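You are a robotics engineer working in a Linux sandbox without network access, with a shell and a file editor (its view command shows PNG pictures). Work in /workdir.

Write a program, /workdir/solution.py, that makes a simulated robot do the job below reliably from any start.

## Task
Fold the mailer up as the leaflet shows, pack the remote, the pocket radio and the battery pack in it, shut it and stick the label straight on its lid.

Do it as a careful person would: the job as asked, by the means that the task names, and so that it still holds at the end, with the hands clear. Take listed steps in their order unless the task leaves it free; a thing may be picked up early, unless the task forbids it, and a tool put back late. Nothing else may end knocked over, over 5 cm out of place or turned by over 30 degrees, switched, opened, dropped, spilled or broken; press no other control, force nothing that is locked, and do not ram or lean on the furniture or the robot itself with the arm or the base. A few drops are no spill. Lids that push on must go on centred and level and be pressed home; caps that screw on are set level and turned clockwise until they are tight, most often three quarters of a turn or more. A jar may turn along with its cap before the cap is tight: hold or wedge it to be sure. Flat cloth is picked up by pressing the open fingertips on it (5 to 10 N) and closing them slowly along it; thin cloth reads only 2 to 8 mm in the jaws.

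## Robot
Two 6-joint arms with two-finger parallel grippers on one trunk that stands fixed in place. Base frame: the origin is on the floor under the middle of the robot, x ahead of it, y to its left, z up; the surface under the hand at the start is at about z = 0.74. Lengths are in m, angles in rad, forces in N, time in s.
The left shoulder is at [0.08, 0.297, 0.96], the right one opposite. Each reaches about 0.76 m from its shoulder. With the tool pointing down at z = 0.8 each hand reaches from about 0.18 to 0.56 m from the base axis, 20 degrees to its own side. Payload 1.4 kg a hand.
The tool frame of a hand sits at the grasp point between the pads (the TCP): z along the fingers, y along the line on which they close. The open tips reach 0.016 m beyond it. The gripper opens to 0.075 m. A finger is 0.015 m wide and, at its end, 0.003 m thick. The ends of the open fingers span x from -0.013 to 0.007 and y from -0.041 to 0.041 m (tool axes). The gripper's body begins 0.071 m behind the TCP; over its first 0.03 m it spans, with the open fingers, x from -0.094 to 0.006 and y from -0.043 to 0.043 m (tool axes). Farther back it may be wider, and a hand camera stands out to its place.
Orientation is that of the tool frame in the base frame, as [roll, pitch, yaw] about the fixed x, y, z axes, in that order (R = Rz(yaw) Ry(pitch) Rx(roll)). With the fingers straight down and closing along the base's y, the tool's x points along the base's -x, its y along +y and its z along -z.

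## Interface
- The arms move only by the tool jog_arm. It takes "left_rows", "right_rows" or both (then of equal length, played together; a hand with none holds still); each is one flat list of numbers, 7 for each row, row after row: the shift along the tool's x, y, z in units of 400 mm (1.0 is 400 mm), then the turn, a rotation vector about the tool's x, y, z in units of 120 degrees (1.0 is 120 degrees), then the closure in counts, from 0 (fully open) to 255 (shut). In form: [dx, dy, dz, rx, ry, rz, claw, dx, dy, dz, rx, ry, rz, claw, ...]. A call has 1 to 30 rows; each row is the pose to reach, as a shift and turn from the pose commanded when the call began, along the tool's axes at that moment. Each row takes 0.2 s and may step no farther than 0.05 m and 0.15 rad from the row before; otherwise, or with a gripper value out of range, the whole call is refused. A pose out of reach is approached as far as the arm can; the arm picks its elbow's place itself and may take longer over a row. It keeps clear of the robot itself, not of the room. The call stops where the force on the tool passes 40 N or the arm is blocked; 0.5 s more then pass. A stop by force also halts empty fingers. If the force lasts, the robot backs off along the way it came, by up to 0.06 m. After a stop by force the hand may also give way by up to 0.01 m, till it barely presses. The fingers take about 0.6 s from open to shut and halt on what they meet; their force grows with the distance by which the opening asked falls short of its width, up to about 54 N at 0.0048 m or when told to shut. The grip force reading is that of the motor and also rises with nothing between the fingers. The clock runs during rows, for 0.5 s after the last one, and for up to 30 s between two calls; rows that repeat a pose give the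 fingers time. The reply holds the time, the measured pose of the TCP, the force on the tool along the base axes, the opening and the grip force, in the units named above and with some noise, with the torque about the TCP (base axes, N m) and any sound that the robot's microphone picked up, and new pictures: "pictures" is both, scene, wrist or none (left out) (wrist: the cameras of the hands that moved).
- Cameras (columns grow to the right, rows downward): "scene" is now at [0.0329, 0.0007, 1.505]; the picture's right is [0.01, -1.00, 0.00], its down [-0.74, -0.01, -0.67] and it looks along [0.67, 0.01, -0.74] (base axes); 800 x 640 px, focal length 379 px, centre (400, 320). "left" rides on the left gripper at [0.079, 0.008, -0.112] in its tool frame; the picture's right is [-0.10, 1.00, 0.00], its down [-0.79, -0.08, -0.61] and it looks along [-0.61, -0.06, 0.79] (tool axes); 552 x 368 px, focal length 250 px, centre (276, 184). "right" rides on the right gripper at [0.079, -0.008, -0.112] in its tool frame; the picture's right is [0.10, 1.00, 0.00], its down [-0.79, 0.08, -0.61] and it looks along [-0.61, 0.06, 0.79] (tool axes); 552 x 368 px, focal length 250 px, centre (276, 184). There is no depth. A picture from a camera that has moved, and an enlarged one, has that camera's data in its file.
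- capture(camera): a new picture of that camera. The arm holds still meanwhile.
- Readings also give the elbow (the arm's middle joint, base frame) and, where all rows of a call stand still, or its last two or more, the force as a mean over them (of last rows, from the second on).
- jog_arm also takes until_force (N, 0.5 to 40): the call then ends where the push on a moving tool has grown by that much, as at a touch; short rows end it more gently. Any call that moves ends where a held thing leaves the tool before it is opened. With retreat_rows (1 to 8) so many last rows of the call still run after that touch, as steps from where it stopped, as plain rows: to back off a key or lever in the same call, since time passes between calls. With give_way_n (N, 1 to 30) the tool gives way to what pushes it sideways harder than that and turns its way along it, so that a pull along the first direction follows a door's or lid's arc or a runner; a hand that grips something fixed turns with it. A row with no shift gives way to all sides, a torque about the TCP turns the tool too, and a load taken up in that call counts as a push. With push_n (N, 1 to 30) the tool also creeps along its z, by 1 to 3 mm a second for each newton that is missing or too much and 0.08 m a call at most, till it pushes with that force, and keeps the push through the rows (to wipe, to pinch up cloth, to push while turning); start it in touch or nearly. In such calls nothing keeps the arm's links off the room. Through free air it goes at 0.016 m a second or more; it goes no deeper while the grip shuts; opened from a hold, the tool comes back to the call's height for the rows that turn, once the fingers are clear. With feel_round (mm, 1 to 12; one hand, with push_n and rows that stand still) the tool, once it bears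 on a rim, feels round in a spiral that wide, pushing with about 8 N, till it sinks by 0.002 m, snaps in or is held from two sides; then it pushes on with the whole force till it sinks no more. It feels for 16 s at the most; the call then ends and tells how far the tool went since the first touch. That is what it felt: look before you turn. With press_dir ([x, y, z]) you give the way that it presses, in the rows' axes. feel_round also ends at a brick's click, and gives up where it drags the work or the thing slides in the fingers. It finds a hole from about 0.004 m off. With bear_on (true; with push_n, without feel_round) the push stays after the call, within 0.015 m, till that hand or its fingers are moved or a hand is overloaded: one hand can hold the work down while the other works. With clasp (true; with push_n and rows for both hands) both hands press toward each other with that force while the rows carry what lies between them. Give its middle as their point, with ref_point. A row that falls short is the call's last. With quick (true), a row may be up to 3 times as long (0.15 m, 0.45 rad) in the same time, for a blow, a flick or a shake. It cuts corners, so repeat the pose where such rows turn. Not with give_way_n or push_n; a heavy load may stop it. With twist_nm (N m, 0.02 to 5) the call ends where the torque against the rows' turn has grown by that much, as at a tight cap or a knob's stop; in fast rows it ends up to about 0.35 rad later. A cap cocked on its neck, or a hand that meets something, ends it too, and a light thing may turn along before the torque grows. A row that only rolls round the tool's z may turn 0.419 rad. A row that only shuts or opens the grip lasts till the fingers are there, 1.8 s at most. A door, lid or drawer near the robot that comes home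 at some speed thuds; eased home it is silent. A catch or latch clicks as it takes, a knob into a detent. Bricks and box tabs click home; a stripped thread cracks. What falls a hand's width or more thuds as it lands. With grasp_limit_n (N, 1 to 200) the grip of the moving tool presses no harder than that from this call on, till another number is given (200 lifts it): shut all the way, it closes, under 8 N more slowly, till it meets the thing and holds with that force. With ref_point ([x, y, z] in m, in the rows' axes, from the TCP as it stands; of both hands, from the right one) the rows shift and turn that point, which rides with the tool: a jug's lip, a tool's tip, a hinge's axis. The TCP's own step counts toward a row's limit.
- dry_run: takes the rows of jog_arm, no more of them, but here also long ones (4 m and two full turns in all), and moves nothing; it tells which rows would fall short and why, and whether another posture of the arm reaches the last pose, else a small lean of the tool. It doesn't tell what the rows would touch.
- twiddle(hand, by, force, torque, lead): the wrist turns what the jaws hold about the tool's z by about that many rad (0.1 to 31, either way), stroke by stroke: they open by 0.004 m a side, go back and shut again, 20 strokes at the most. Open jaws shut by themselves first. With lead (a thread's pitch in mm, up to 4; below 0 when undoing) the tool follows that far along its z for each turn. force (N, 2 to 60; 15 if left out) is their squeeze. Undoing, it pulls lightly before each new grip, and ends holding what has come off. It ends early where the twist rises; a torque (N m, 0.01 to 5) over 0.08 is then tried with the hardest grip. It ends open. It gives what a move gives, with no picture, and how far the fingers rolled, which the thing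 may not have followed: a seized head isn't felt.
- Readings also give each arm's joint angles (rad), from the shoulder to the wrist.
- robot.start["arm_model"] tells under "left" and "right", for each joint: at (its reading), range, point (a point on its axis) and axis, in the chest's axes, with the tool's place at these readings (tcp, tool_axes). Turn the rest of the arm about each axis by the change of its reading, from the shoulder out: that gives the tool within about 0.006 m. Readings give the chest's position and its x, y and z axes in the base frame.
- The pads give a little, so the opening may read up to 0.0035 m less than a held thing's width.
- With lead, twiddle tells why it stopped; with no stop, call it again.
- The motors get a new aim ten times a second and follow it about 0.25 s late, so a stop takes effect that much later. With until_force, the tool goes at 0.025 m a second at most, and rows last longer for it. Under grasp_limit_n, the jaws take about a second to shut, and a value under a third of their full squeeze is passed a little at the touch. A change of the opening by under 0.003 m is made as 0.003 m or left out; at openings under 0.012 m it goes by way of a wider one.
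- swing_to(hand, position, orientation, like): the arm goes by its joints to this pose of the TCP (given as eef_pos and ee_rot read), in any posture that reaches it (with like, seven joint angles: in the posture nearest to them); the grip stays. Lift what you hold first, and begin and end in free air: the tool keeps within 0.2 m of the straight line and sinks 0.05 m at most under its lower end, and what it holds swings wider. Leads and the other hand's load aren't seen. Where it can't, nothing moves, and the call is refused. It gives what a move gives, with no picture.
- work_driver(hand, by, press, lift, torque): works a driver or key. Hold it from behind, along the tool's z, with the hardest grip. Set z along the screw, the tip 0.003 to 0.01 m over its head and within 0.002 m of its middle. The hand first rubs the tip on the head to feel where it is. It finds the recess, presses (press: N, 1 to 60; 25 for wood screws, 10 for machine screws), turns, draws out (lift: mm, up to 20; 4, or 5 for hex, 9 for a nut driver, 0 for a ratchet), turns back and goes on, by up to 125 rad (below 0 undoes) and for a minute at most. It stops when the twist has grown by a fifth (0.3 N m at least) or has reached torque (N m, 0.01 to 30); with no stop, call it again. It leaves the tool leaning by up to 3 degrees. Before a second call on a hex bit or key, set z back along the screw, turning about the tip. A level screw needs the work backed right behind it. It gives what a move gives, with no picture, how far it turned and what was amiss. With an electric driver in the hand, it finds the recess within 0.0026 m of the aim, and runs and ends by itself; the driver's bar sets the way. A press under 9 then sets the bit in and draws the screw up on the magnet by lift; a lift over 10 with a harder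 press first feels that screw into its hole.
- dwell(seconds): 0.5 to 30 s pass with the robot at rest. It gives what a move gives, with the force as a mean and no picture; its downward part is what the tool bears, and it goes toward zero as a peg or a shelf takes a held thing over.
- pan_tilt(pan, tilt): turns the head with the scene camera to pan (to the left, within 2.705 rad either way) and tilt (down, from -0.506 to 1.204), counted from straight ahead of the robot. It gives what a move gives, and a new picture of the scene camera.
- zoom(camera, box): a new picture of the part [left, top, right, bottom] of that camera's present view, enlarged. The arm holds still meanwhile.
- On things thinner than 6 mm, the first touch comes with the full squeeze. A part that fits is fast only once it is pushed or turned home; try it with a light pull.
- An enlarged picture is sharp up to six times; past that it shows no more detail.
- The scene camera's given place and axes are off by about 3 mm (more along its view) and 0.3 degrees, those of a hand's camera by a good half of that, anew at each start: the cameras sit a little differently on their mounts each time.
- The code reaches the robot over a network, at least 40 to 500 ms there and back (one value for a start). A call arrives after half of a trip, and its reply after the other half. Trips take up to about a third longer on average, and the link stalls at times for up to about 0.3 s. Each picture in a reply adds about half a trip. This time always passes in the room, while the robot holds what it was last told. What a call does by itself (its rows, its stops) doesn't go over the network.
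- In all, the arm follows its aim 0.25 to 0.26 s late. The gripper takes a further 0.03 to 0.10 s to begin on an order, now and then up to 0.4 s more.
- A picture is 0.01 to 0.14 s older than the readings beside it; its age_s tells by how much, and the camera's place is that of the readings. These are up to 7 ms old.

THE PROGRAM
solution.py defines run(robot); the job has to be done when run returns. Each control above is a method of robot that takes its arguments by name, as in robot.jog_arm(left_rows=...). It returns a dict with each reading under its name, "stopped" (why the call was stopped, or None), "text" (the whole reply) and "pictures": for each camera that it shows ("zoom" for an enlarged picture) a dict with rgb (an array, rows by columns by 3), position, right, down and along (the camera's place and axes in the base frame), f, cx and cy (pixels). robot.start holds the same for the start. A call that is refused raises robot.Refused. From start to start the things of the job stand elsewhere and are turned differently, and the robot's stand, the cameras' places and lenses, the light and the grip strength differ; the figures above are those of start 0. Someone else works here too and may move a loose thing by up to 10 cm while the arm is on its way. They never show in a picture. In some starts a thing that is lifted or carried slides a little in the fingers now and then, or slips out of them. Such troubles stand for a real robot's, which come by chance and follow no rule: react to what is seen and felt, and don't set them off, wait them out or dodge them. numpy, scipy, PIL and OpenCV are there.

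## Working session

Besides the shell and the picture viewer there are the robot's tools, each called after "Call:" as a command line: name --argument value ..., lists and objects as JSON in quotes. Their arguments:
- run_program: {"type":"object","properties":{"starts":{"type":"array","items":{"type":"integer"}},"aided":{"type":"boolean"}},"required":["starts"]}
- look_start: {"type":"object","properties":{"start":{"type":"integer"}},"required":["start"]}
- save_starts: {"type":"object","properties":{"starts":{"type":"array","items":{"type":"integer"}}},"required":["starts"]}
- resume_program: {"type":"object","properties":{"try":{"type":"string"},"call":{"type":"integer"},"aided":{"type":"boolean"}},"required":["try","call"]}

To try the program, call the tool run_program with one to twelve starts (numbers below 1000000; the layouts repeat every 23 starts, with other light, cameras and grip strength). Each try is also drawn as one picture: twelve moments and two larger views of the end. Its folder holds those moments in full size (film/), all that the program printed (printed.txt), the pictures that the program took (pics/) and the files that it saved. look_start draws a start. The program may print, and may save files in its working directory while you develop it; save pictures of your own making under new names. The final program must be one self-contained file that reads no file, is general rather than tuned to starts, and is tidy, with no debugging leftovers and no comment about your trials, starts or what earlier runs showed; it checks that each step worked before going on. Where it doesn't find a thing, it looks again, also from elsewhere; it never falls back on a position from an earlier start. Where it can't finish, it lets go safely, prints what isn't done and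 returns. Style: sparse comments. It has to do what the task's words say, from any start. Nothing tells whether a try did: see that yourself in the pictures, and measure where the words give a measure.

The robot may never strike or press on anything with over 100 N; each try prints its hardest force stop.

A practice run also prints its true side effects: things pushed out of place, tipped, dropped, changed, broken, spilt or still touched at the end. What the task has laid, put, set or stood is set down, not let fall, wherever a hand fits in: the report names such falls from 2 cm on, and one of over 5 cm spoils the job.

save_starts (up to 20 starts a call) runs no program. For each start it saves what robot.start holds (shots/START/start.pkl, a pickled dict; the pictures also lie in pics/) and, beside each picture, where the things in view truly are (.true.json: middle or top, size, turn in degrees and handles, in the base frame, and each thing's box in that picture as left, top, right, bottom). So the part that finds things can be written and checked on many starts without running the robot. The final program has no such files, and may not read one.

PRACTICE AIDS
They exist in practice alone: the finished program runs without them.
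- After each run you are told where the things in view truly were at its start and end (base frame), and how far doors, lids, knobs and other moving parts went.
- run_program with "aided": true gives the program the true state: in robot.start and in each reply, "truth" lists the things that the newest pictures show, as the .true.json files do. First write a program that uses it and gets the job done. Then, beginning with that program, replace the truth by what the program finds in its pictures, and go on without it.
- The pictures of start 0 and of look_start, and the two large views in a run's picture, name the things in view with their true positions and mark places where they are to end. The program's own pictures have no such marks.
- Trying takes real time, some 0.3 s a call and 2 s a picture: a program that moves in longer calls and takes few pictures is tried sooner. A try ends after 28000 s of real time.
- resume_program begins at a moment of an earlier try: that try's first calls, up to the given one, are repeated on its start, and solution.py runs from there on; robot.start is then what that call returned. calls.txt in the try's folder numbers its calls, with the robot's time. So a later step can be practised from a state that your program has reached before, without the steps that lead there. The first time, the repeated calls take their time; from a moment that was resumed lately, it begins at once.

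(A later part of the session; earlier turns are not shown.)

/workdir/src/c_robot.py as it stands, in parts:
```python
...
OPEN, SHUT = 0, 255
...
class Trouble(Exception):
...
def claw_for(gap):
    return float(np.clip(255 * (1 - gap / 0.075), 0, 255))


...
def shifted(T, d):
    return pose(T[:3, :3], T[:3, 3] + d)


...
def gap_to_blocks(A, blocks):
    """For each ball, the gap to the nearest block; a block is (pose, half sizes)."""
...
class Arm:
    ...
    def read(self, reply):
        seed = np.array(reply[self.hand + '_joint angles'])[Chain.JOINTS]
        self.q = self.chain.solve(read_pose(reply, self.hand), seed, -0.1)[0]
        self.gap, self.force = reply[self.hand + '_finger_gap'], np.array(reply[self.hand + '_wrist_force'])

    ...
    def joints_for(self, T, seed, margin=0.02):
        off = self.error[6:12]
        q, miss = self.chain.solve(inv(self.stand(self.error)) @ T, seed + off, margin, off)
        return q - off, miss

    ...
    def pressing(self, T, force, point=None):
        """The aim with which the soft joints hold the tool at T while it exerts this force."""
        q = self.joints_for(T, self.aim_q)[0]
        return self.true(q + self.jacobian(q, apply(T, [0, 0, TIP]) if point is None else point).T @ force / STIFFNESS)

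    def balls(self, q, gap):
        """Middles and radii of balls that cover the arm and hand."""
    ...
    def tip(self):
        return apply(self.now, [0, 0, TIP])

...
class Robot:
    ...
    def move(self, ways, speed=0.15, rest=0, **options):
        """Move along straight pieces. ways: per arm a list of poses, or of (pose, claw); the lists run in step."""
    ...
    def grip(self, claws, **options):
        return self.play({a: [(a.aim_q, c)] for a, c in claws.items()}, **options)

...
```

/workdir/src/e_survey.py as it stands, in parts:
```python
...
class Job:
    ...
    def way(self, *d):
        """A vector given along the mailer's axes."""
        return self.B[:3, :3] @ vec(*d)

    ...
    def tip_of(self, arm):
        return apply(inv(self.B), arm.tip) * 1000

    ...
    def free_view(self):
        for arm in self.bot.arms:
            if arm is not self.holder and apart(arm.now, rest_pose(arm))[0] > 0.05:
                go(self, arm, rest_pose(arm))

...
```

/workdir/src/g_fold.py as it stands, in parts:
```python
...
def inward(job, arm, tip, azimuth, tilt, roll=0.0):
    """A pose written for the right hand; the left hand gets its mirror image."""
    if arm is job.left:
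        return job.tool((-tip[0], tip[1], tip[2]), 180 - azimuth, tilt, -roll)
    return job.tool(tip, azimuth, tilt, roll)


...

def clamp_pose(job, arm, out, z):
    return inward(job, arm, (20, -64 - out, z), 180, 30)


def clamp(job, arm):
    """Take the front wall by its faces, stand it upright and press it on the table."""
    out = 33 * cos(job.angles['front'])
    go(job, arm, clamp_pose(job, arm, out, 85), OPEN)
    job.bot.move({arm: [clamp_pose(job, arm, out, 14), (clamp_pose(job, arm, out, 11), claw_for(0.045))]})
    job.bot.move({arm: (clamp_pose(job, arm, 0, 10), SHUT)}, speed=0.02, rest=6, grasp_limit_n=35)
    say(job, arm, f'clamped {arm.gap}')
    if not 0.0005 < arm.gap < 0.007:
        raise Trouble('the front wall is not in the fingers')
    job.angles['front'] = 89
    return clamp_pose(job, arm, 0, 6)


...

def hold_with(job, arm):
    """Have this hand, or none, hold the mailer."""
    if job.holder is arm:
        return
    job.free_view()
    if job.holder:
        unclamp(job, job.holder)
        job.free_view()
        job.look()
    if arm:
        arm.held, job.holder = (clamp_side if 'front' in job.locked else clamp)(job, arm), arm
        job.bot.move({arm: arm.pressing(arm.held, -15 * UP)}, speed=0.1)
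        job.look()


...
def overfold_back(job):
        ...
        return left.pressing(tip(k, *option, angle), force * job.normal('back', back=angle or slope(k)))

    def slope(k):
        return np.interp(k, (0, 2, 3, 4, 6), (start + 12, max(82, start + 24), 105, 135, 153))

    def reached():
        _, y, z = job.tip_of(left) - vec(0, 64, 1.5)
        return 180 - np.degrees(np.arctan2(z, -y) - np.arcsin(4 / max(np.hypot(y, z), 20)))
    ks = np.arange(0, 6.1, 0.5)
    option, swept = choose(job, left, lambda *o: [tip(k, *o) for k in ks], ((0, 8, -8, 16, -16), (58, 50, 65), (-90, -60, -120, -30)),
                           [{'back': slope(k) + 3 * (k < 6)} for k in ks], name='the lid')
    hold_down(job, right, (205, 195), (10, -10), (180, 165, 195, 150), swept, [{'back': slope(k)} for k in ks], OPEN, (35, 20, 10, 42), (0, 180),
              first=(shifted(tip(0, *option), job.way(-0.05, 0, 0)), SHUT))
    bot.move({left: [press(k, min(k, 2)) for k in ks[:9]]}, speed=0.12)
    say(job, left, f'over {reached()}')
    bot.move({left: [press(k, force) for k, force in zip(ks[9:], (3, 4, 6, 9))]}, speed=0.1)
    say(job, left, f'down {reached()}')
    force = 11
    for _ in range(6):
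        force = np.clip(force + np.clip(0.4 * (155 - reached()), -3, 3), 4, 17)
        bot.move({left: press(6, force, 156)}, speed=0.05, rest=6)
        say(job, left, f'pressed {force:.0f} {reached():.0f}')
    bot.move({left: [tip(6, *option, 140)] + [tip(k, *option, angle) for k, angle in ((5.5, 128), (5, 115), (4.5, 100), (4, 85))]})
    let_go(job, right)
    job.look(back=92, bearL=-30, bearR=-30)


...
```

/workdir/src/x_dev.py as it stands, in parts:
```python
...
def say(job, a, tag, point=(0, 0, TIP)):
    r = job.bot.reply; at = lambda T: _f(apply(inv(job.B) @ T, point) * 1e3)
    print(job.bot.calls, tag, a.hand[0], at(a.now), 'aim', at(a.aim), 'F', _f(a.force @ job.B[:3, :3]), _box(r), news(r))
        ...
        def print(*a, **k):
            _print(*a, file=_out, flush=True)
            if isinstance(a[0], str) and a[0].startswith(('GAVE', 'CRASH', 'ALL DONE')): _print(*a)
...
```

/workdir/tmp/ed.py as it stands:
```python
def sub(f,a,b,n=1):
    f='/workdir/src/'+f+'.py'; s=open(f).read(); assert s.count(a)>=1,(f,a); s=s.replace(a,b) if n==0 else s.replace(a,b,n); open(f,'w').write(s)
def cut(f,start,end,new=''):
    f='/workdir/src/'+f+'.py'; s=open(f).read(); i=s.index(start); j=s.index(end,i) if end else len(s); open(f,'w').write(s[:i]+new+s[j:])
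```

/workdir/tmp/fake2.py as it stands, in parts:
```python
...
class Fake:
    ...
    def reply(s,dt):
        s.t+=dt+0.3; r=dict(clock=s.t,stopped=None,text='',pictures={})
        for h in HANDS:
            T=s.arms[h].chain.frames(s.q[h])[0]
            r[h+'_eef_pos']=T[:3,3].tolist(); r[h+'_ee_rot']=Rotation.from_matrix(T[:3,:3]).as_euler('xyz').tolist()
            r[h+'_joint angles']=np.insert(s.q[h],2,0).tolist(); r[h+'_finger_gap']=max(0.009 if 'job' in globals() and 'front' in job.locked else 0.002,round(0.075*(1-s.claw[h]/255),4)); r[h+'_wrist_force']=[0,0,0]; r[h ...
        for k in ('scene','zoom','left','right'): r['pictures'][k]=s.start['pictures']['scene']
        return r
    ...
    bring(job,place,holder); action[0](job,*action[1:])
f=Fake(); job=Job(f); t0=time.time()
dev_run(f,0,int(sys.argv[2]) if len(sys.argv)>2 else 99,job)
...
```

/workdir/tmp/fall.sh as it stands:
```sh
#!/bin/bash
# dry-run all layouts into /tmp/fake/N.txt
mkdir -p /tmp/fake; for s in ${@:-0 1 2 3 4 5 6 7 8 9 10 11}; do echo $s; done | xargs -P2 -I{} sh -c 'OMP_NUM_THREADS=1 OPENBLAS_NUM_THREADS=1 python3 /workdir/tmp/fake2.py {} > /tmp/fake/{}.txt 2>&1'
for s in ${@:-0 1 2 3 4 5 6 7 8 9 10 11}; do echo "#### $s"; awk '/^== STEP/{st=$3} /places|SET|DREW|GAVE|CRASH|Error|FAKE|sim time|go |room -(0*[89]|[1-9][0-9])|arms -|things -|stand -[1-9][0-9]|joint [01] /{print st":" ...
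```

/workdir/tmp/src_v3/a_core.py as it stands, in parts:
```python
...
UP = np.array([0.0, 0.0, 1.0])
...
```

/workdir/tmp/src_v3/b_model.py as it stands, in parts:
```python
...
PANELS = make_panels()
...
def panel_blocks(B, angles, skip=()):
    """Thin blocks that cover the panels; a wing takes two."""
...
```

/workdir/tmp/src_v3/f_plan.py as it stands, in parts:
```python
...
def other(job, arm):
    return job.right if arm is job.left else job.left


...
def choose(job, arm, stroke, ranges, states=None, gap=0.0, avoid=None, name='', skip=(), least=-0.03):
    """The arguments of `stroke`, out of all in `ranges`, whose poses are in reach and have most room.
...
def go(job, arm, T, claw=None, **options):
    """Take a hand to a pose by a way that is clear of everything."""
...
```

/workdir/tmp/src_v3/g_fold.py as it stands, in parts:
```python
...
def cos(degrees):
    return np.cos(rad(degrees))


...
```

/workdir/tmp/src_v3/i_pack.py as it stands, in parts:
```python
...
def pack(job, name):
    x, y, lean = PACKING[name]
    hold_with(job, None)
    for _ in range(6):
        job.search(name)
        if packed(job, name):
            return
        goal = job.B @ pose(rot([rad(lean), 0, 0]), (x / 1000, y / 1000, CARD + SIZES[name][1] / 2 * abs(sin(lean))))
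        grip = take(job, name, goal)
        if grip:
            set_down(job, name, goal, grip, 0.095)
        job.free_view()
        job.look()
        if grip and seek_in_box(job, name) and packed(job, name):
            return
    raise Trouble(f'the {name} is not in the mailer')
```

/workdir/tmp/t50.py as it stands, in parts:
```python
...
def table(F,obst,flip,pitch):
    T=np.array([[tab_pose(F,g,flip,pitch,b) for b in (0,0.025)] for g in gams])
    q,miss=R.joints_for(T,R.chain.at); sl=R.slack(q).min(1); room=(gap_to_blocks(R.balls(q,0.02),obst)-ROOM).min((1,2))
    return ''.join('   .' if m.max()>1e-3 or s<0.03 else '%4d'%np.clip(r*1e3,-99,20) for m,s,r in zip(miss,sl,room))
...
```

```bash
cd /workdir; cat > tmp/e1.py <<'EOF'
exec(open('/workdir/tmp/ed.py').read())
cut('g_fold','def clamp_pose','def hold_with','''def clamp_pose(job, arm, out, z, stands):
    """Once the box stands, the hand stays above what lies in it and off the lid's folds."""
    return inward(job, arm, (52, -64 - out, max(z, 35 + z / 2)), 180, 42) if stands else inward(job, arm, (20, -64 - out, z), 180, 30)


def clamp(job, arm):
    """Take the front wall by its faces, stand it upright and press it on the table."""
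    stands = 'front' in job.locked
    out, gap = (0, 0.026) if stands else (33 * cos(job.angles['front']), 0.075)
    go(job, arm, clamp_pose(job, arm, out, 85, stands), claw_for(gap))
    job.bot.move({arm: [clamp_pose(job, arm, out, 14, stands), (clamp_pose(job, arm, out, 11, stands), claw_for(min(gap, 0.045)))]})
    job.bot.move({arm: (clamp_pose(job, arm, 0, 10, stands), SHUT)}, speed=0.02, rest=6, grasp_limit_n=35)
    say(job, arm, f'clamped {arm.gap}')
    if not 0.0005 < arm.gap < 0.007:
        raise Trouble('the front wall is not in the fingers')
    arm.held, job.holder = shifted(clamp_pose(job, arm, 0, 10, stands), -0.004 * UP), arm
    job.bot.move({arm: arm.pressing(arm.held, -15 * UP)}, speed=0.1)
    job.angles['front'] = 89


def unclamp(job, arm):
    out, gap = (0, 0.026) if 'front' in job.locked else (0.008, 0.075)
    job.bot.move({arm: shifted(arm.held, 0.005 * UP)})
    job.bot.grip({arm: claw_for(gap)}, grasp_limit_n=200)
    job.holder = None
    job.bot.move({arm: [shifted(arm.held, job.way(0, -out, z)) for z in (0.014, 0.088 - job.tip_of(arm)[2] / 1000)]})


''')
sub('g_fold','''        arm.held, job.holder = (clamp_side if 'front' in job.locked else clamp)(job, arm), arm
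        job.bot.move({arm: arm.pressing(arm.held, -15 * UP)}, speed=0.1)
''','''        clamp(job, arm)
''')
sub('j_label',"    hold_with(job, None)\n    F = job.search","    job.free_view()\n    F = job.search")
sub('i_pack',"    hold_with(job, None)\n    for _ in range(6)","    for _ in range(6)")
sub('g_fold','''    ks = np.arange(0, 6.1, 0.5)
    option, swept = choose(job, left, lambda *o: [tip(k, *o) for k in ks], ((0, 8, -8, 16, -16), (58, 50, 65), (-90, -60, -120, -30)),
                           [{'back': slope(k) + 3 * (k < 6)} for k in ks], name='the lid')
''','''    ks, back = np.arange(0, 6.1, 0.5), ((6, 140), (5.5, 125), (4.8, 110), (3.6, 95), (2.6, 82))
    option, swept = choose(job, left, lambda *o: [tip(k, *o) for k in ks] + [tip(k, *o, angle) for k, angle in back],
                           ((0, 8, -8, 16, -16), (58, 50, 65), (-90, -60, -120, -30)),
                           [{'back': slope(k) + 3 * (k < 6)} for k in ks] + [{'back': angle + 6} for _, angle in back], name='the lid')
''')
sub('g_fold',"[tip(6, *option, 140)] + [tip(k, *option, angle) for k, angle in ((5.5, 128), (5, 115), (4.5, 100), (4, 85))]","[tip(k, *option, angle) for k, angle in back]")
EOF
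python3 tmp/e1.py; python3 - <<'EOF'
s=open('/workdir/tmp/fake2.py').read()
s=s.replace("max(0.009 if 'job' in globals() and 'front' in job.locked else 0.002,round","max(0.002,round")
s=s.replace("f=Fake()","""_tw=twist
def twist(job,arm,panel,*a):
    h=other(job,arm); b=h.balls(h.joints_for(h.held,h.q)[0],0)
    print('  FAKE holder vs',panel,'%.0f'%(1e3*min(gap_to_blocks(b,panel_blocks(job.B,{**job.angles,'lid':l,panel:x},[n for n in PANELS if n not in (panel,'lid')])).min() for x in range(0,110,10) for l in (0,4))))
    _tw(job,arm,panel,*a)
f=Fake()""")
open('/workdir/tmp/fake2.py','w').write(s)
EOF
time tmp/fall.sh | grep -v 'places\|SET'
```

```text
#### 0
18:  choose the radio l [0.0, 0.0, 0.0, 34.0, -1.0, 0.0] room -12 slack 0.54 outerL:-12@3/body12 topL:-11@3/body12 fearL:-8@3/body12 innerL:-6@3/body1
21:  FAKE holder vs wingL 45
22:  FAKE holder vs flap -8
23:  FAKE holder vs wingR 34
26:sim time 891 calls 365 looks 40 cpu 34
#### 1
5:   call 73 rows 9 ['right'] joint 54 arms 366 stand 37 things -26 <<<<<<
5:   call 74 rows 23 ['left'] joint 27 arms 250 stand 37 things -26 <<<<<<
5:   call 75 rows 8 ['left'] joint 60 arms 218 stand 37 things -26 <<<<<<
5:   call 76 rows 7 ['left'] joint 65 arms 222 stand 37 things -26 <<<<<<
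5:   call 77 rows 8 ['left'] joint 65 arms 218 stand 37 things -26 <<<<<<
5:   call 78 rows 7 ['left'] joint 65 arms 218 stand 37 things -26 <<<<<<
5:   call 79 rows 7 ['left'] joint 65 arms 218 stand 37 things -26 <<<<<<
5:   call 80 rows 7 ['left'] joint 65 arms 218 stand 37 things -26 <<<<<<
5:   call 81 rows 7 ['left'] joint 65 arms 218 stand 37 things -26 <<<<<<
5:   call 82 rows 11 ['left'] joint 17 arms 217 stand 37 things -26 <<<<<<
5:   call 83 rows 4 ['right'] joint 19 arms 252 stand 56 things -12 <<<<<<
12:  choose the side r [-15.0, 28.0] room -11 slack 0.70 feeder:-11@0/arm8
12:   call 136 rows 12 ['right'] joint 45 arms 141 stand 53 things -5 <<<<<<
12:   call 137 rows 3 ['left'] joint 32 arms 262 stand 68 things -5 <<<<<<
12:   call 138 rows 5 ['right'] joint 32 arms 231 stand 69 things -2 <<<<<<
14:   call 155 rows 12 ['right'] joint 29 arms 150 stand 65 things -6 <<<<<<
19:  choose the battery pack l [3.0, 0.0, 0.0, 34.0, -1.0, 0.0] room -10 slack 0.37 topL:-10@3/fin15 innerL:-9@3/fin15 outerL:-6@3/fin15 bearL:-6@3/fi
20:   call 269 rows 4 ['right'] joint 15 arms 392 stand 75 things -10 <<<<<<
20:   call 270 rows 13 ['left'] joint 10 arms 281 stand 75 things -2 <<<<<<
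20:   call 271 rows 21 ['left'] joint 17 arms 162 stand 75 things -2 <<<<<<
20:   call 272 rows 9 ['left'] joint 10 arms 172 stand 75 things -2 <<<<<<
21:  FAKE holder vs wingL 48
21:   call 273 rows 17 ['left'] joint 10 arms 239 stand 75 things -2 <<<<<<
21:   call 274 rows 2 ['left'] joint 45 arms 202 stand 75 things -2 <<<<<<
21:   call 275 rows 1 ['left'] joint 45 arms 214 stand 75 things -2 <<<<<<
21:   call 276 rows 27 ['left'] joint 38 arms 27 stand 70 things -2 <<<<<<
21:   call 278 rows 12 ['left'] joint 38 arms 37 stand 68 things -2 <<<<<<
21:   call 279 rows 1 ['left'] joint 38 arms 151 stand 74 things -2 <<<<<<
21:   call 280 rows 2 ['left'] joint 28 arms 158 stand 34 things -2 <<<<<<
21:   call 281 rows 17 ['left'] joint 30 arms 177 stand 35 things -2 <<<<<<
21:   call 282 rows 17 ['left'] joint 36 arms 207 stand 75 things -2 <<<<<<
21:   call 283 rows 6 ['left'] joint 52 arms 175 stand 75 things -2 <<<<<<
21:   call 284 rows 4 ['left'] joint 57 arms 154 stand 75 things -2 <<<<<<
21:   call 285 rows 4 ['left'] joint 52 arms 151 stand 75 things -2 <<<<<<
21:   call 287 rows 7 ['left'] joint 54 arms 148 stand 75 things -2 <<<<<<
21:   call 288 rows 3 ['left'] joint 50 arms 170 stand 75 things -2 <<<<<<
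22:   call 289 rows 14 ['left'] joint 15 arms 228 stand 75 things -2 <<<<<<
22:   call 290 rows 3 ['right'] joint 15 arms 393 stand 88 things -10 <<<<<<
22:  FAKE holder vs flap -4
23:  FAKE holder vs wingR 32
23:  choose a wing r [55.0, 0.0] room -14 slack 0.64 flap:-14@1/fin10
26:sim time 911 calls 371 looks 38 cpu 34
#### 2
21:  FAKE holder vs wingL 47
22:  FAKE holder vs flap -6
23:  FAKE holder vs wingR 33
23:  choose a wing r [55.0, 0.0] room -14 slack 0.63 flap:-14@1/fin10
26:sim time 905 calls 377 looks 37 cpu 35
#### 3
21:  FAKE holder vs wingL 45
22:  FAKE holder vs flap -8
23:  FAKE holder vs wingR 34
26:sim time 882 calls 368 looks 38 cpu 34
#### 4
21:  FAKE holder vs wingL 45
22:  FAKE holder vs flap -8
23:  FAKE holder vs wingR 34
26:sim time 875 calls 360 looks 38 cpu 34
#### 5
4:   call 66 rows 4 ['right'] joint 73 arms -0 stand 38 things 173 <<<<<<
21:  FAKE holder vs wingL 44
22:  FAKE holder vs flap -9
23:  FAKE holder vs wingR 35
26:sim time 894 calls 369 looks 37 cpu 34
#### 6
4:   call 71 rows 4 ['right'] joint 82 arms -0 stand 71 things 137 <<<<<<
20:  choose the lid l [165.0, 40.0, 45.0] room -8 slack 0.49 wingL:-8@1/fin12 flap:-7@1/fin14 lid:-2@1/fin8
21:  FAKE holder vs wingL 43
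22:  FAKE holder vs flap -7
23:  FAKE holder vs wingR 33
26:sim time 919 calls 376 looks 39 cpu 33
#### 7
21:  FAKE holder vs wingL 46
22:  FAKE holder vs flap -7
23:  FAKE holder vs wingR 33
23:  choose a wing r [55.0, 0.0] room -14 slack 0.63 flap:-14@1/fin10
26:sim time 903 calls 377 looks 37 cpu 34
#### 8
21:  FAKE holder vs wingL 45
22:  FAKE holder vs flap -8
23:  FAKE holder vs wingR 34
26:sim time 876 calls 362 looks 39 cpu 33
#### 9
4:   call 83 rows 4 ['right'] joint 83 arms -0 stand 74 things 164 <<<<<<
20:  choose the lid l [165.0, 40.0, 45.0] room -8 slack 0.45 wingL:-8@1/fin12 flap:-7@1/fin14 lid:-2@1/fin8
21:  FAKE holder vs wingL 44
22:  FAKE holder vs flap -5
23:  FAKE holder vs wingR 32
26:sim time 926 calls 384 looks 38 cpu 35
#### 10
4:   call 66 rows 4 ['right'] joint 73 arms -0 stand 38 things 131 <<<<<<
21:  FAKE holder vs wingL 46
22:  FAKE holder vs flap -8
23:  FAKE holder vs wingR 34
26:sim time 901 calls 374 looks 39 cpu 33
#### 11
4:   call 54 rows 4 ['right'] joint 82 arms -0 stand 71 things 89 <<<<<<
20:  choose the lid l [165.0, 40.0, 45.0] room -8 slack 0.51 wingL:-8@1/fin12 flap:-7@1/fin14 lid:-2@1/fin8
21:  FAKE holder vs wingL 41
22:  FAKE holder vs flap -8
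23:  FAKE holder vs wingR 33
26:sim time 877 calls 357 looks 37 cpu 33
real	3m26.448s
user	6m29.014s
sys	0m11.875s
```

```bash
cd /workdir; ls; ls src tmp runs | head -150; wc -l src/*.py; cat tmp/full.py; cat build.py
```

```text
build.py
pics
runs
shots
solution.py
src
start0
tmp
runs:
002_start0
003_start0
004_start0
005_start5
005_start7
006_start5
007_start5
008_start5
009_start5
010_start5
011_start5
012_start5
013_start5
014_start5
015_start5
016_start5
017_start5
018_start5
019_start5
020_start5
021_start5
022_start5
023_start5
024_start5
025_start5
026_start5
027_start5
028_start5
029_start5
030_start5
031_start5
032_start5
033_start5
034_start5
035_start5
036_start5
037_start5
038_start5
039_start5
040_start5
041_start5
042_start5
043_start5
044_start5
045_start5
046_start5
047_start5
048_start0
048_start1
048_start10
048_start11
048_start2
048_start3
048_start4
048_start5
048_start6
048_start7
048_start8
048_start9
049_start5
050_start5
051_start0
051_start11
051_start2
051_start5
051_start6
051_start8

src:
a_core.py
b_model.py
c_robot.py
d_see.py
d_track.py
e_survey.py
f_plan.py
f_slide.py
g_fold.py
h_shut.py
i_pack.py
j_label.py
k_run.py
x_dev.py

tmp:
all.png
bounds.pkl
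cal1.pkl
cal1.py
cal2.py
cal3.py
cal4.py
e1.py
e10.py
e11.py
e12.py
e13.py
e14.py
e15.py
e16.py
e17.py
e18.py
e18b.py
e19.py
e19b.py
e2.py
e20.py
e20b.py
e21.py
e21b.py
e22.py
e22b.py
e23.py
e23b.py
e24.py
e24b.py
e25.py
e25b.py
e26.py
e27.py
e28.py
e29.py
e3.py
e30.py
e31.py
e32.py
e33.py
e34.py
e35.py
e36.py
e37.py
e38.py
e4.py
e5.py
e6.py
e7.py
e8.py
e9.py
ed.py
fake.py
fake2.py
fall.sh
fitc.py
fitc2.py
fitc3.py
fk.sh
full.py
g.py
ik.py
   120 src/a_core.py
   104 src/b_model.py
   346 src/c_robot.py
   263 src/d_see.py
   154 src/d_track.py
   197 src/e_survey.py
   103 src/f_plan.py
    89 src/f_slide.py
   407 src/g_fold.py
   103 src/h_shut.py
   167 src/i_pack.py
   102 src/j_label.py
   146 src/k_run.py
   124 src/x_dev.py
  2425 total
def run(robot):
    dev_run(robot)
import sys,glob,pickle,base64,zlib
parts=[open(f).read() for f in sorted(glob.glob('src/[a-w]_*.py'))]
if len(sys.argv)>1:
    parts.append(open('src/x_dev.py').read())
    if len(sys.argv)>2:
        raw=open(sys.argv[2],'rb').read(); print('resume at call',pickle.loads(raw)['calls'])
        parts.append('STATE = %r\n'%base64.b64encode(zlib.compress(raw)))
    parts.append(open(sys.argv[1]).read())
s=''.join(parts); compile(s,'solution.py','exec'); open('solution.py','w').write(s)
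```

```bash
cd /workdir; cat src/k_run.py src/x_dev.py
```

```text
# ---------------------------------------------------------------- the job
def first_that_suits(job, places, suits):
    """The first of these places for the mailer that passes the test, or else the last."""
    B = job.B
    try:
        for job.B in places:
            if suits(job):
                break
        return job.B
    finally:
        job.B = B


def passes_feeder(job):
    """Whether the right hand has room to get at the side and the back ear."""
    arm = job.right
    under = [side_pose(job, arm, (260, 0, 16), 58, 0, *place) for place in ((-15, 12), (-25, 20), (-35, 28))]
    balls = arm.balls(arm.joints_for(np.array(under + [job.tool((130, 108, 21), 190, 42, 135)]), arm.chain.at)[0], 0)
    room = (gap_to_blocks(balls, [job.things['feeder']]) - np.maximum(ROOM, 0)).min(1)
    return room[:3].max() > 0.012 and room[3] > 0.004


def label_fits(job):
    try:
        return bool(label_grip(job, job.places['label']))
    except Trouble:
        return False


def turn_for_label(job):
    places = [job.stations['home'] @ pose(rot([0, 0, rad(a)])) for a in (0, 15, 30, -15, 42, -30, 0)]
    job.stations['last'] = first_that_suits(job, places, label_fits)
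    carry(job, job.left, job.stations['last'])


def make_room(job):
    """Choose where to work, move away what lies there, and slide the blank there."""
    work = work_place(job)
    aside = first_that_suits(job, [station(job, y) for y in np.arange(work[1, 3], 0.24, 0.02)], passes_feeder)
    home = station(job, max(0.05, work[1, 3] - 0.05))
    job.stations = {'work': work, 'aside': aside, 'home': home}
    blank = np.vstack([FLAT[0][::3], inner_points({})[::2]])
    left_hand = np.array([(-185, 210, 0), (-220, 212, 0), (-260, 215, 0), (-270, -20, 0), (-295, -20, 0)]) / 1000
    box = blank[(abs(blank[:, 0]) < 0.17) & (abs(blank[:, 1]) < 0.1)]
    route = slide_route(job, work)
    busy = [balls_at(B, blank, min(0.022, 0.008 * k)) for k, B in enumerate(route)]
    busy += [balls_at(work, left_hand, vec(28, 38, 48, 32, 32) / 1000), balls_at(aside, box, 0.025), balls_at(home, box, 0.025)]
    print('places', work[:2, 3], aside[:2, 3], home[:2, 3])
    clear_away(job, np.vstack(busy))
    slide_blank(job, work)


def steps(job):
    """What is to be done, where, the hand that holds the box meanwhile, the action, and the least angles that it must leave."""
    left, right = job.bot.arms

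    def side(arm, place):
        letter = side_of(job, arm)[1]
        ears = [(f'fold a {arm.hand} ear in', place, other(job, arm), (fold_ear, arm, kind), {kind + letter: 62}) for kind in ('fear', 'bear')]
        return ears + [(f'raise the {arm.hand} side', place, other(job, arm), (crease_side, arm), {'outer' + letter: 35, 'top' + letter: 25})]
    return [
        ('find the things', None, None, (Job.get_ready,), {}),
        ('lay the mailer straight', None, None, (make_room,), {}),
        ('crease the front wall', 'work', None, (crease_front,), {'front': 15}),
        ('crease the back wall', 'work', None, (raise_back,), {'back': 30}),
        ('raise the front wall', 'work', None, (raise_front, left), {'front': 62}),
        ('raise the back wall', 'work', None, (overfold_back,), {'back': 85}),
        ('lean the lid back', 'work', right, (lean_back, left, 'back', 66, 1), {}),
        *side(left, 'work'),
        *side(right, 'aside'),
        ('stand the back wall up', 'home', left, (stand_up, right, 'back', 101, 82, 0), {}),
        ('lock the right side', 'home', left, (latch_side, right), {'outerR': 85}),
        ('lock the left side', 'home', right, (latch_side, left), {'outerL': 85}),
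        ('open the lid wide', 'home', right, (lean_back, left, 'lid', -50, 4), {}),
        *[('pack the ' + name, 'home', None, (pack, name), {}) for name in PACKING],
        ('stand the lid up', 'home', right, (stand_up, left, 'lid', 22, 0, 2), {'lid': -8}),
        ('fold the left wing', 'home', right, (fold_wing, left), {'wingL': 78}),
        ('fold the tuck flap', 'home', left, (fold_flap, right), {}),
        ('fold the right wing', 'home', left, (fold_wing, right), {'wingR': 78}),
        ('turn the box for the label', None, left, (turn_for_label,), {}),
        ('shut the lid', 'last', None, (shut_lid, left), {'lid': 86}),
        ('stick the label on', None, None, (stick_label,), {})]


def bring(job, place, holder):
    """See that the mailer is at its place and held as it should be."""
    if holder:
        hold_with(job, holder)
    if place and holder:
        carry(job, holder, job.stations[place])
    elif place and not near_to(job.B, job.stations[place], 0.04, 7):
        if job.angles['front'] < 55:
            slide_blank(job, job.stations[place])
        elif job.angles['lid'] < 30:
            carry(job, job.left if job.B[1, 3] > 0 else job.right, job.stations[place])
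    hold_with(job, holder)


def withdraw(job):
    """Let go, draw the hands back along their fingers and park them."""
    job.holder = None
    for arm in job.bot.arms:
        if apart(arm.now, rest_pose(arm))[0] > 0.05:
            job.bot.move({arm: arm.now})
            job.bot.grip({arm: claw_for(arm.gap + 0.016)}, grasp_limit_n=200)
            job.bot.move({arm: arm.true(arm.joints_for(shifted(arm.now, -0.06 * arm.now[:3, 2]), arm.q)[0])}, speed=0.08)
    job.free_view()


def insist(job, what, place, holder, action, least):
    """Do a step until a look shows that it has worked."""
    lack, lost = np.inf, False
    for _ in range(5):
        try:
            if lost:
                withdraw(job)
                if job.B is not None and action[0] is not Job.get_ready:
                    job.look(**{n: job.angles[n] for n in least})
            lost = True
            bring(job, place, holder)
            action[0](job, *action[1:])
            lack, lost = max([a - job.angles[n] for n, a in least.items()], default=0), False
            if lack <= 0:
                return
            print(f'{what}: {lack:.0f} degrees short')
        except (Trouble, job.bot.robot.Refused) as trouble:
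            print(f'{what}: {trouble}')
    if lost or lack > 8:
        raise Trouble(what)


def run(robot):
    job = Job(robot)
    todo = steps(job)
    try:
        while todo:
            insist(job, *todo[0])
            del todo[0]
    except Trouble:
        print('Not done: ' + ', '.join(step[0] for step in todo))
    try:
        withdraw(job)
    except (Trouble, robot.Refused) as trouble:
        print(f'The hands are not parked: {trouble}')


import pickle as _pickle, base64 as _b64, zlib as _zlib, time as _time, traceback as _tb
from PIL import Image as _Image
np.set_printoptions(precision=4, suppress=True, linewidth=200)
def save(name, obj):
    _pickle.dump(obj, open(name + '.pkl', 'wb'))
def savepic(name, pic):
    _Image.fromarray(pic['rgb'] if isinstance(pic, dict) else pic).save(name + '.png')
def _plain(o):
    return {k: v for k, v in o.__dict__.items() if k not in ('robot', 'bot', 'left', 'right', 'arms', 'chain', 'reply', 'head', 'holder', 'rgb', 'tints')}
def _state(job):
    bot = job.bot
    return dict(job=_plain(job), holder=job.holder and job.holder.hand, bot=_plain(bot), arms=[_plain(a) for a in bot.arms], chains=[a.chain.__dict__ for a in bot.arms],
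                head=_plain(bot.head), calls=bot.calls)
def checkpoint(job, name):
    save(f'ck_{name}', _state(job))
    print('CHECKPOINT', name, 'call', job.bot.calls, 'clock', _log[-1]['clock'] if _log else 0, 'real %.0f' % (_time.time() - _t0), flush=True)
def restore(robot, d=None):
    d = d or _pickle.loads(_zlib.decompress(_b64.b64decode(STATE)))
    def make(cls, dd):
        o = cls.__new__(cls); o.__dict__.update(dd); return o
    job = make(Job, d['job']); bot = job.bot = make(Robot, d['bot']); bot.robot = robot
    bot.arms = tuple(make(Arm, a) for a in d['arms']); bot.left, bot.right = job.left, job.right = bot.arms
    for a, c in zip(bot.arms, d['chains']): a.chain = make(Chain, c)
    bot.head = make(View, d['head']); bot.reply = robot and robot.start
    job.holder = d.get('holder') and getattr(job, d['holder'])
    return job
NAMES = {'front wall': 'front', 'back wall': 'back', 'lid': 'lid', 'tuck flap': 'flap'}
for _s, _S in (('left', 'L'), ('right', 'R')):
    for _a, _b in (('front ear', 'fear'), ('back ear', 'bear'), ('lid wing', 'wing'), ('outer wall', 'outer'), ('wall top', 'top'), ('inner wall', 'inner')): NAMES[_s + ' ' + _a] = _b + _S
def truth(reply):
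    return {t['name'].replace('mailer ', '').replace('pocket ', ''): t for t in reply.get('truth') or []}
def angles_of(reply):
    return {NAMES[n]: t['now'] for n, t in truth(reply).items() if n in NAMES and 'now' in t}
_t0, _log, _shots, _said = _time.time(), [], [], {}
_call = Robot.call
def _logged(self, name, **args):
    r = _call(self, name, **args)
    if 'left_eef_pos' in r:
        _log.append(dict(n=self.calls, name=name, clock=r.get('clock'), truth=r.get('truth'), stopped=r['stopped'], text=r['text'][-200:],
                         **{a.hand: dict(q=a.q, order=a.order, aim_q=a.aim_q, F=a.force, gap=a.gap, grip=r[a.hand + '_gripper_force']) for a in self.arms}))
    return r
Robot.call = _logged
def news(reply):
    """the true angles that changed since they were last printed"""
    out = {n: round(a) for n, a in angles_of(reply).items() if abs(a - _said.get(n, 0)) > 2.5}
    _said.update(out)
    return ' '.join(f'{n}={a}' for n, a in out.items())
def _box(reply):
    m = truth(reply).get('mailer')
    return '(%.0f %.0f %.0f%s)' % (m['centre'][0] * 1e3, m['centre'][1] * 1e3, m['yaw'], ' t%d' % m['tilt'] if m['tilt'] else '') if m else ''
def _f(v):
    return '[' + ' '.join('%.0f' % x for x in v) + ']'
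def say(job, a, tag, point=(0, 0, TIP)):
    r = job.bot.reply; at = lambda T: _f(apply(inv(job.B) @ T, point) * 1e3)
    print(job.bot.calls, tag, a.hand[0], at(a.now), 'aim', at(a.aim), 'F', _f(a.force @ job.B[:3, :3]), _box(r), news(r))
def _shot(im, name):
    out = np.zeros((288, 360, 3), np.uint8); h = round(360 * im.shape[0] / im.shape[1])
    out[:h] = cv2.resize(im, (360, h), interpolation=cv2.INTER_AREA)[:288]
    cv2.putText(out, name, (4, 18), 0, 0.55, (255, 255, 0), 2)
    _shots.append(out)
    k = (len(_shots) - 1) // 16
    S = _shots[16 * k:]; S = S + [0 * out] * (-len(S) % 4)
    cv2.imwrite(f'sheet{k}.jpg', np.vstack([np.hstack(S[i:i + 4]) for i in range(0, len(S), 4)])[..., ::-1])
def _keep(job, view, **more):
    cv2.imwrite(f'v{job.bot.calls}.png', view.rgb[..., ::-1])
    save(f'v{job.bot.calls}', dict(view=_plain(view), truth=job.bot.reply.get('truth'), state=_state(job), **more))
def audit(job, view, prior, spread, x, expected, share, clear, attempt):
    r = job.bot.reply; m = truth(r).get('mailer'); true = angles_of(r); est = dict(zip(FOLDS, np.degrees(x[3:])))
    err = _f([(x[0] - m['centre'][0]) * 1e3, (x[1] - m['centre'][1]) * 1e3, wrap(np.degrees(x[2]) - m['yaw'], 360)]) if m else ''
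    bad = ' '.join(f'{n}:{est[n]:.0f}/{true.get(n, np.nan):.0f}' for n in FOLDS if n in expected or abs(est[n] - true.get(n, est[n])) > 6)
    print(job.bot.calls, f'LOOK{len(_shots)} try {attempt} share {share:.2f}', '' if clear else 'unclear', 'at', _f([x[0] * 1e3, x[1] * 1e3, np.degrees(x[2])]), 'moved', _f((x - prior)[:3] * [1e3, 1e3, 57.3]), 'err', err, bad, '|', news(r))
    im = view.rgb.copy()
    for T, plate in zip(panel_frames(flat_pose(*x[:3]), est).values(), PLATES):
        cv2.polylines(im, [view.project(apply(T, plate[1::2])).round().astype(np.int32)], True, (0, 255, 0), 1)
    _shot(im, f'{len(_shots)} @{job.bot.calls} ' + ' '.join(expected)); _keep(job, view, prior=prior, spread=spread, x=x, expected=expected)
def audit_thing(job, view, name, F, slid=None):
    t = truth(job.bot.reply).get(name); im = view.rgb.copy()
    if F is not None:
        cv2.polylines(im, [view.project(apply(F, block_corners(SIZES[name])[:4])).round().astype(np.int32)], True, (0, 255, 0), 1)
    print(job.bot.calls, f'THING{len(_shots)}', name, None if F is None else _f([*F[:2, 3] * 1e3, np.degrees(yaw_of(F))]), 'true', t and (_f([*np.array(t['centre']) * 1e3, t['yaw'], t['tilt']])), '' if slid is None else 'slid %.0f' % (slid * 1e3))
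    _shot(im, f'{len(_shots)} @{job.bot.calls} {name}'); _keep(job, view, name=name, F=F)
def peek(job, name, p=(0, 50, 60), s=0.2):
    v = job.bot.overview(apply(job.B, [vec(*p) / 1000 + s * vec(a, b, 0) for a in (-1, 1) for b in (-1, 1)]), 0.0)
    _shot(v.rgb, f'{len(_shots)} @{job.bot.calls} {name}'); _keep(job, v)
    print(job.bot.calls, f'PEEK{len(_shots) - 1}', name, _box(job.bot.reply), news(job.bot.reply))
def lab(job, tag, F=None):
    peek(job, tag, (20, 0, 75) if F is None else apply(inv(job.B), F[:3, 3]) * 1000, 0.11); t = truth(job.bot.reply).get('label', {})
    print('   label', [t.get(k) for k in ('centre', 'yaw', 'tilt', 'foot_top_z')], job.right.gap)
def explain(job, name, arm, option, room, slack, balls, states, skip, avoid):
    names = ['table', 'stand'] + [n for n in job.things if n not in skip] + [n for n in PANELS if n not in skip for _ in range(1 + n.startswith('wing'))]
    worst = []
    for k, state in enumerate(states or [None] * len(balls)):
        for n, b in zip(names, blocks(job, state, skip)):
            g = gap_to_blocks(balls[k], [b]) - ROOM; worst.append((g.min(), n, k, g.argmin()))
    if avoid is not None:
        g = gap_to_balls(balls, avoid) - 0.012; k, i = np.unravel_index(g.argmin(), g.shape); worst.append((g.min(), 'arm', k, i))
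    seen = {}
    for g, n, k, i in sorted(worst):
        if g < 0.002 and n not in seen: seen[n] = '%s:%.0f@%d/%s' % (n, g * 1e3, k, 'arm%d' % i if i < 10 else 'body%d' % (i - 10) if i < 10 + len(BODY_BALLS) else 'fin%d' % ((i - 10 - len(BODY_BALLS)) % len(FINGER_BALLS)))
    print('  choose', name, arm.hand[0], [round(float(o), 3) for o in option], 'room %.0f slack %.2f' % (room * 1e3, slack), *list(seen.values())[:4])
_print, _brief = print, []
def dev_run(robot, first=0, last=99, job=None, quiet=False):
    global print
    if quiet:
        _out = open('log.txt', 'w')
        def print(*a, **k):
            _print(*a, file=_out, flush=True)
            if isinstance(a[0], str) and a[0].startswith(('GAVE', 'CRASH', 'ALL DONE')): _print(*a)
    job = job or (restore(robot) if first else Job(robot))
    try:
        for k, step in list(enumerate(steps(job)))[first:last]:
            print(f'== STEP {k} {step[0]}')
            insist(job, *step)
            checkpoint(job, k + 1)
        if last >= len(steps(job)): withdraw(job); print('ALL DONE')
    except Trouble as t:
        print('GAVE UP', t, [f'{f.name}:{f.lineno}' for f in _tb.extract_tb(t.__traceback__)][1:])
    except Exception:
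        print('CRASH', _tb.format_exc()[-900:])
    finally:
        save('log', _log)
    return job
```

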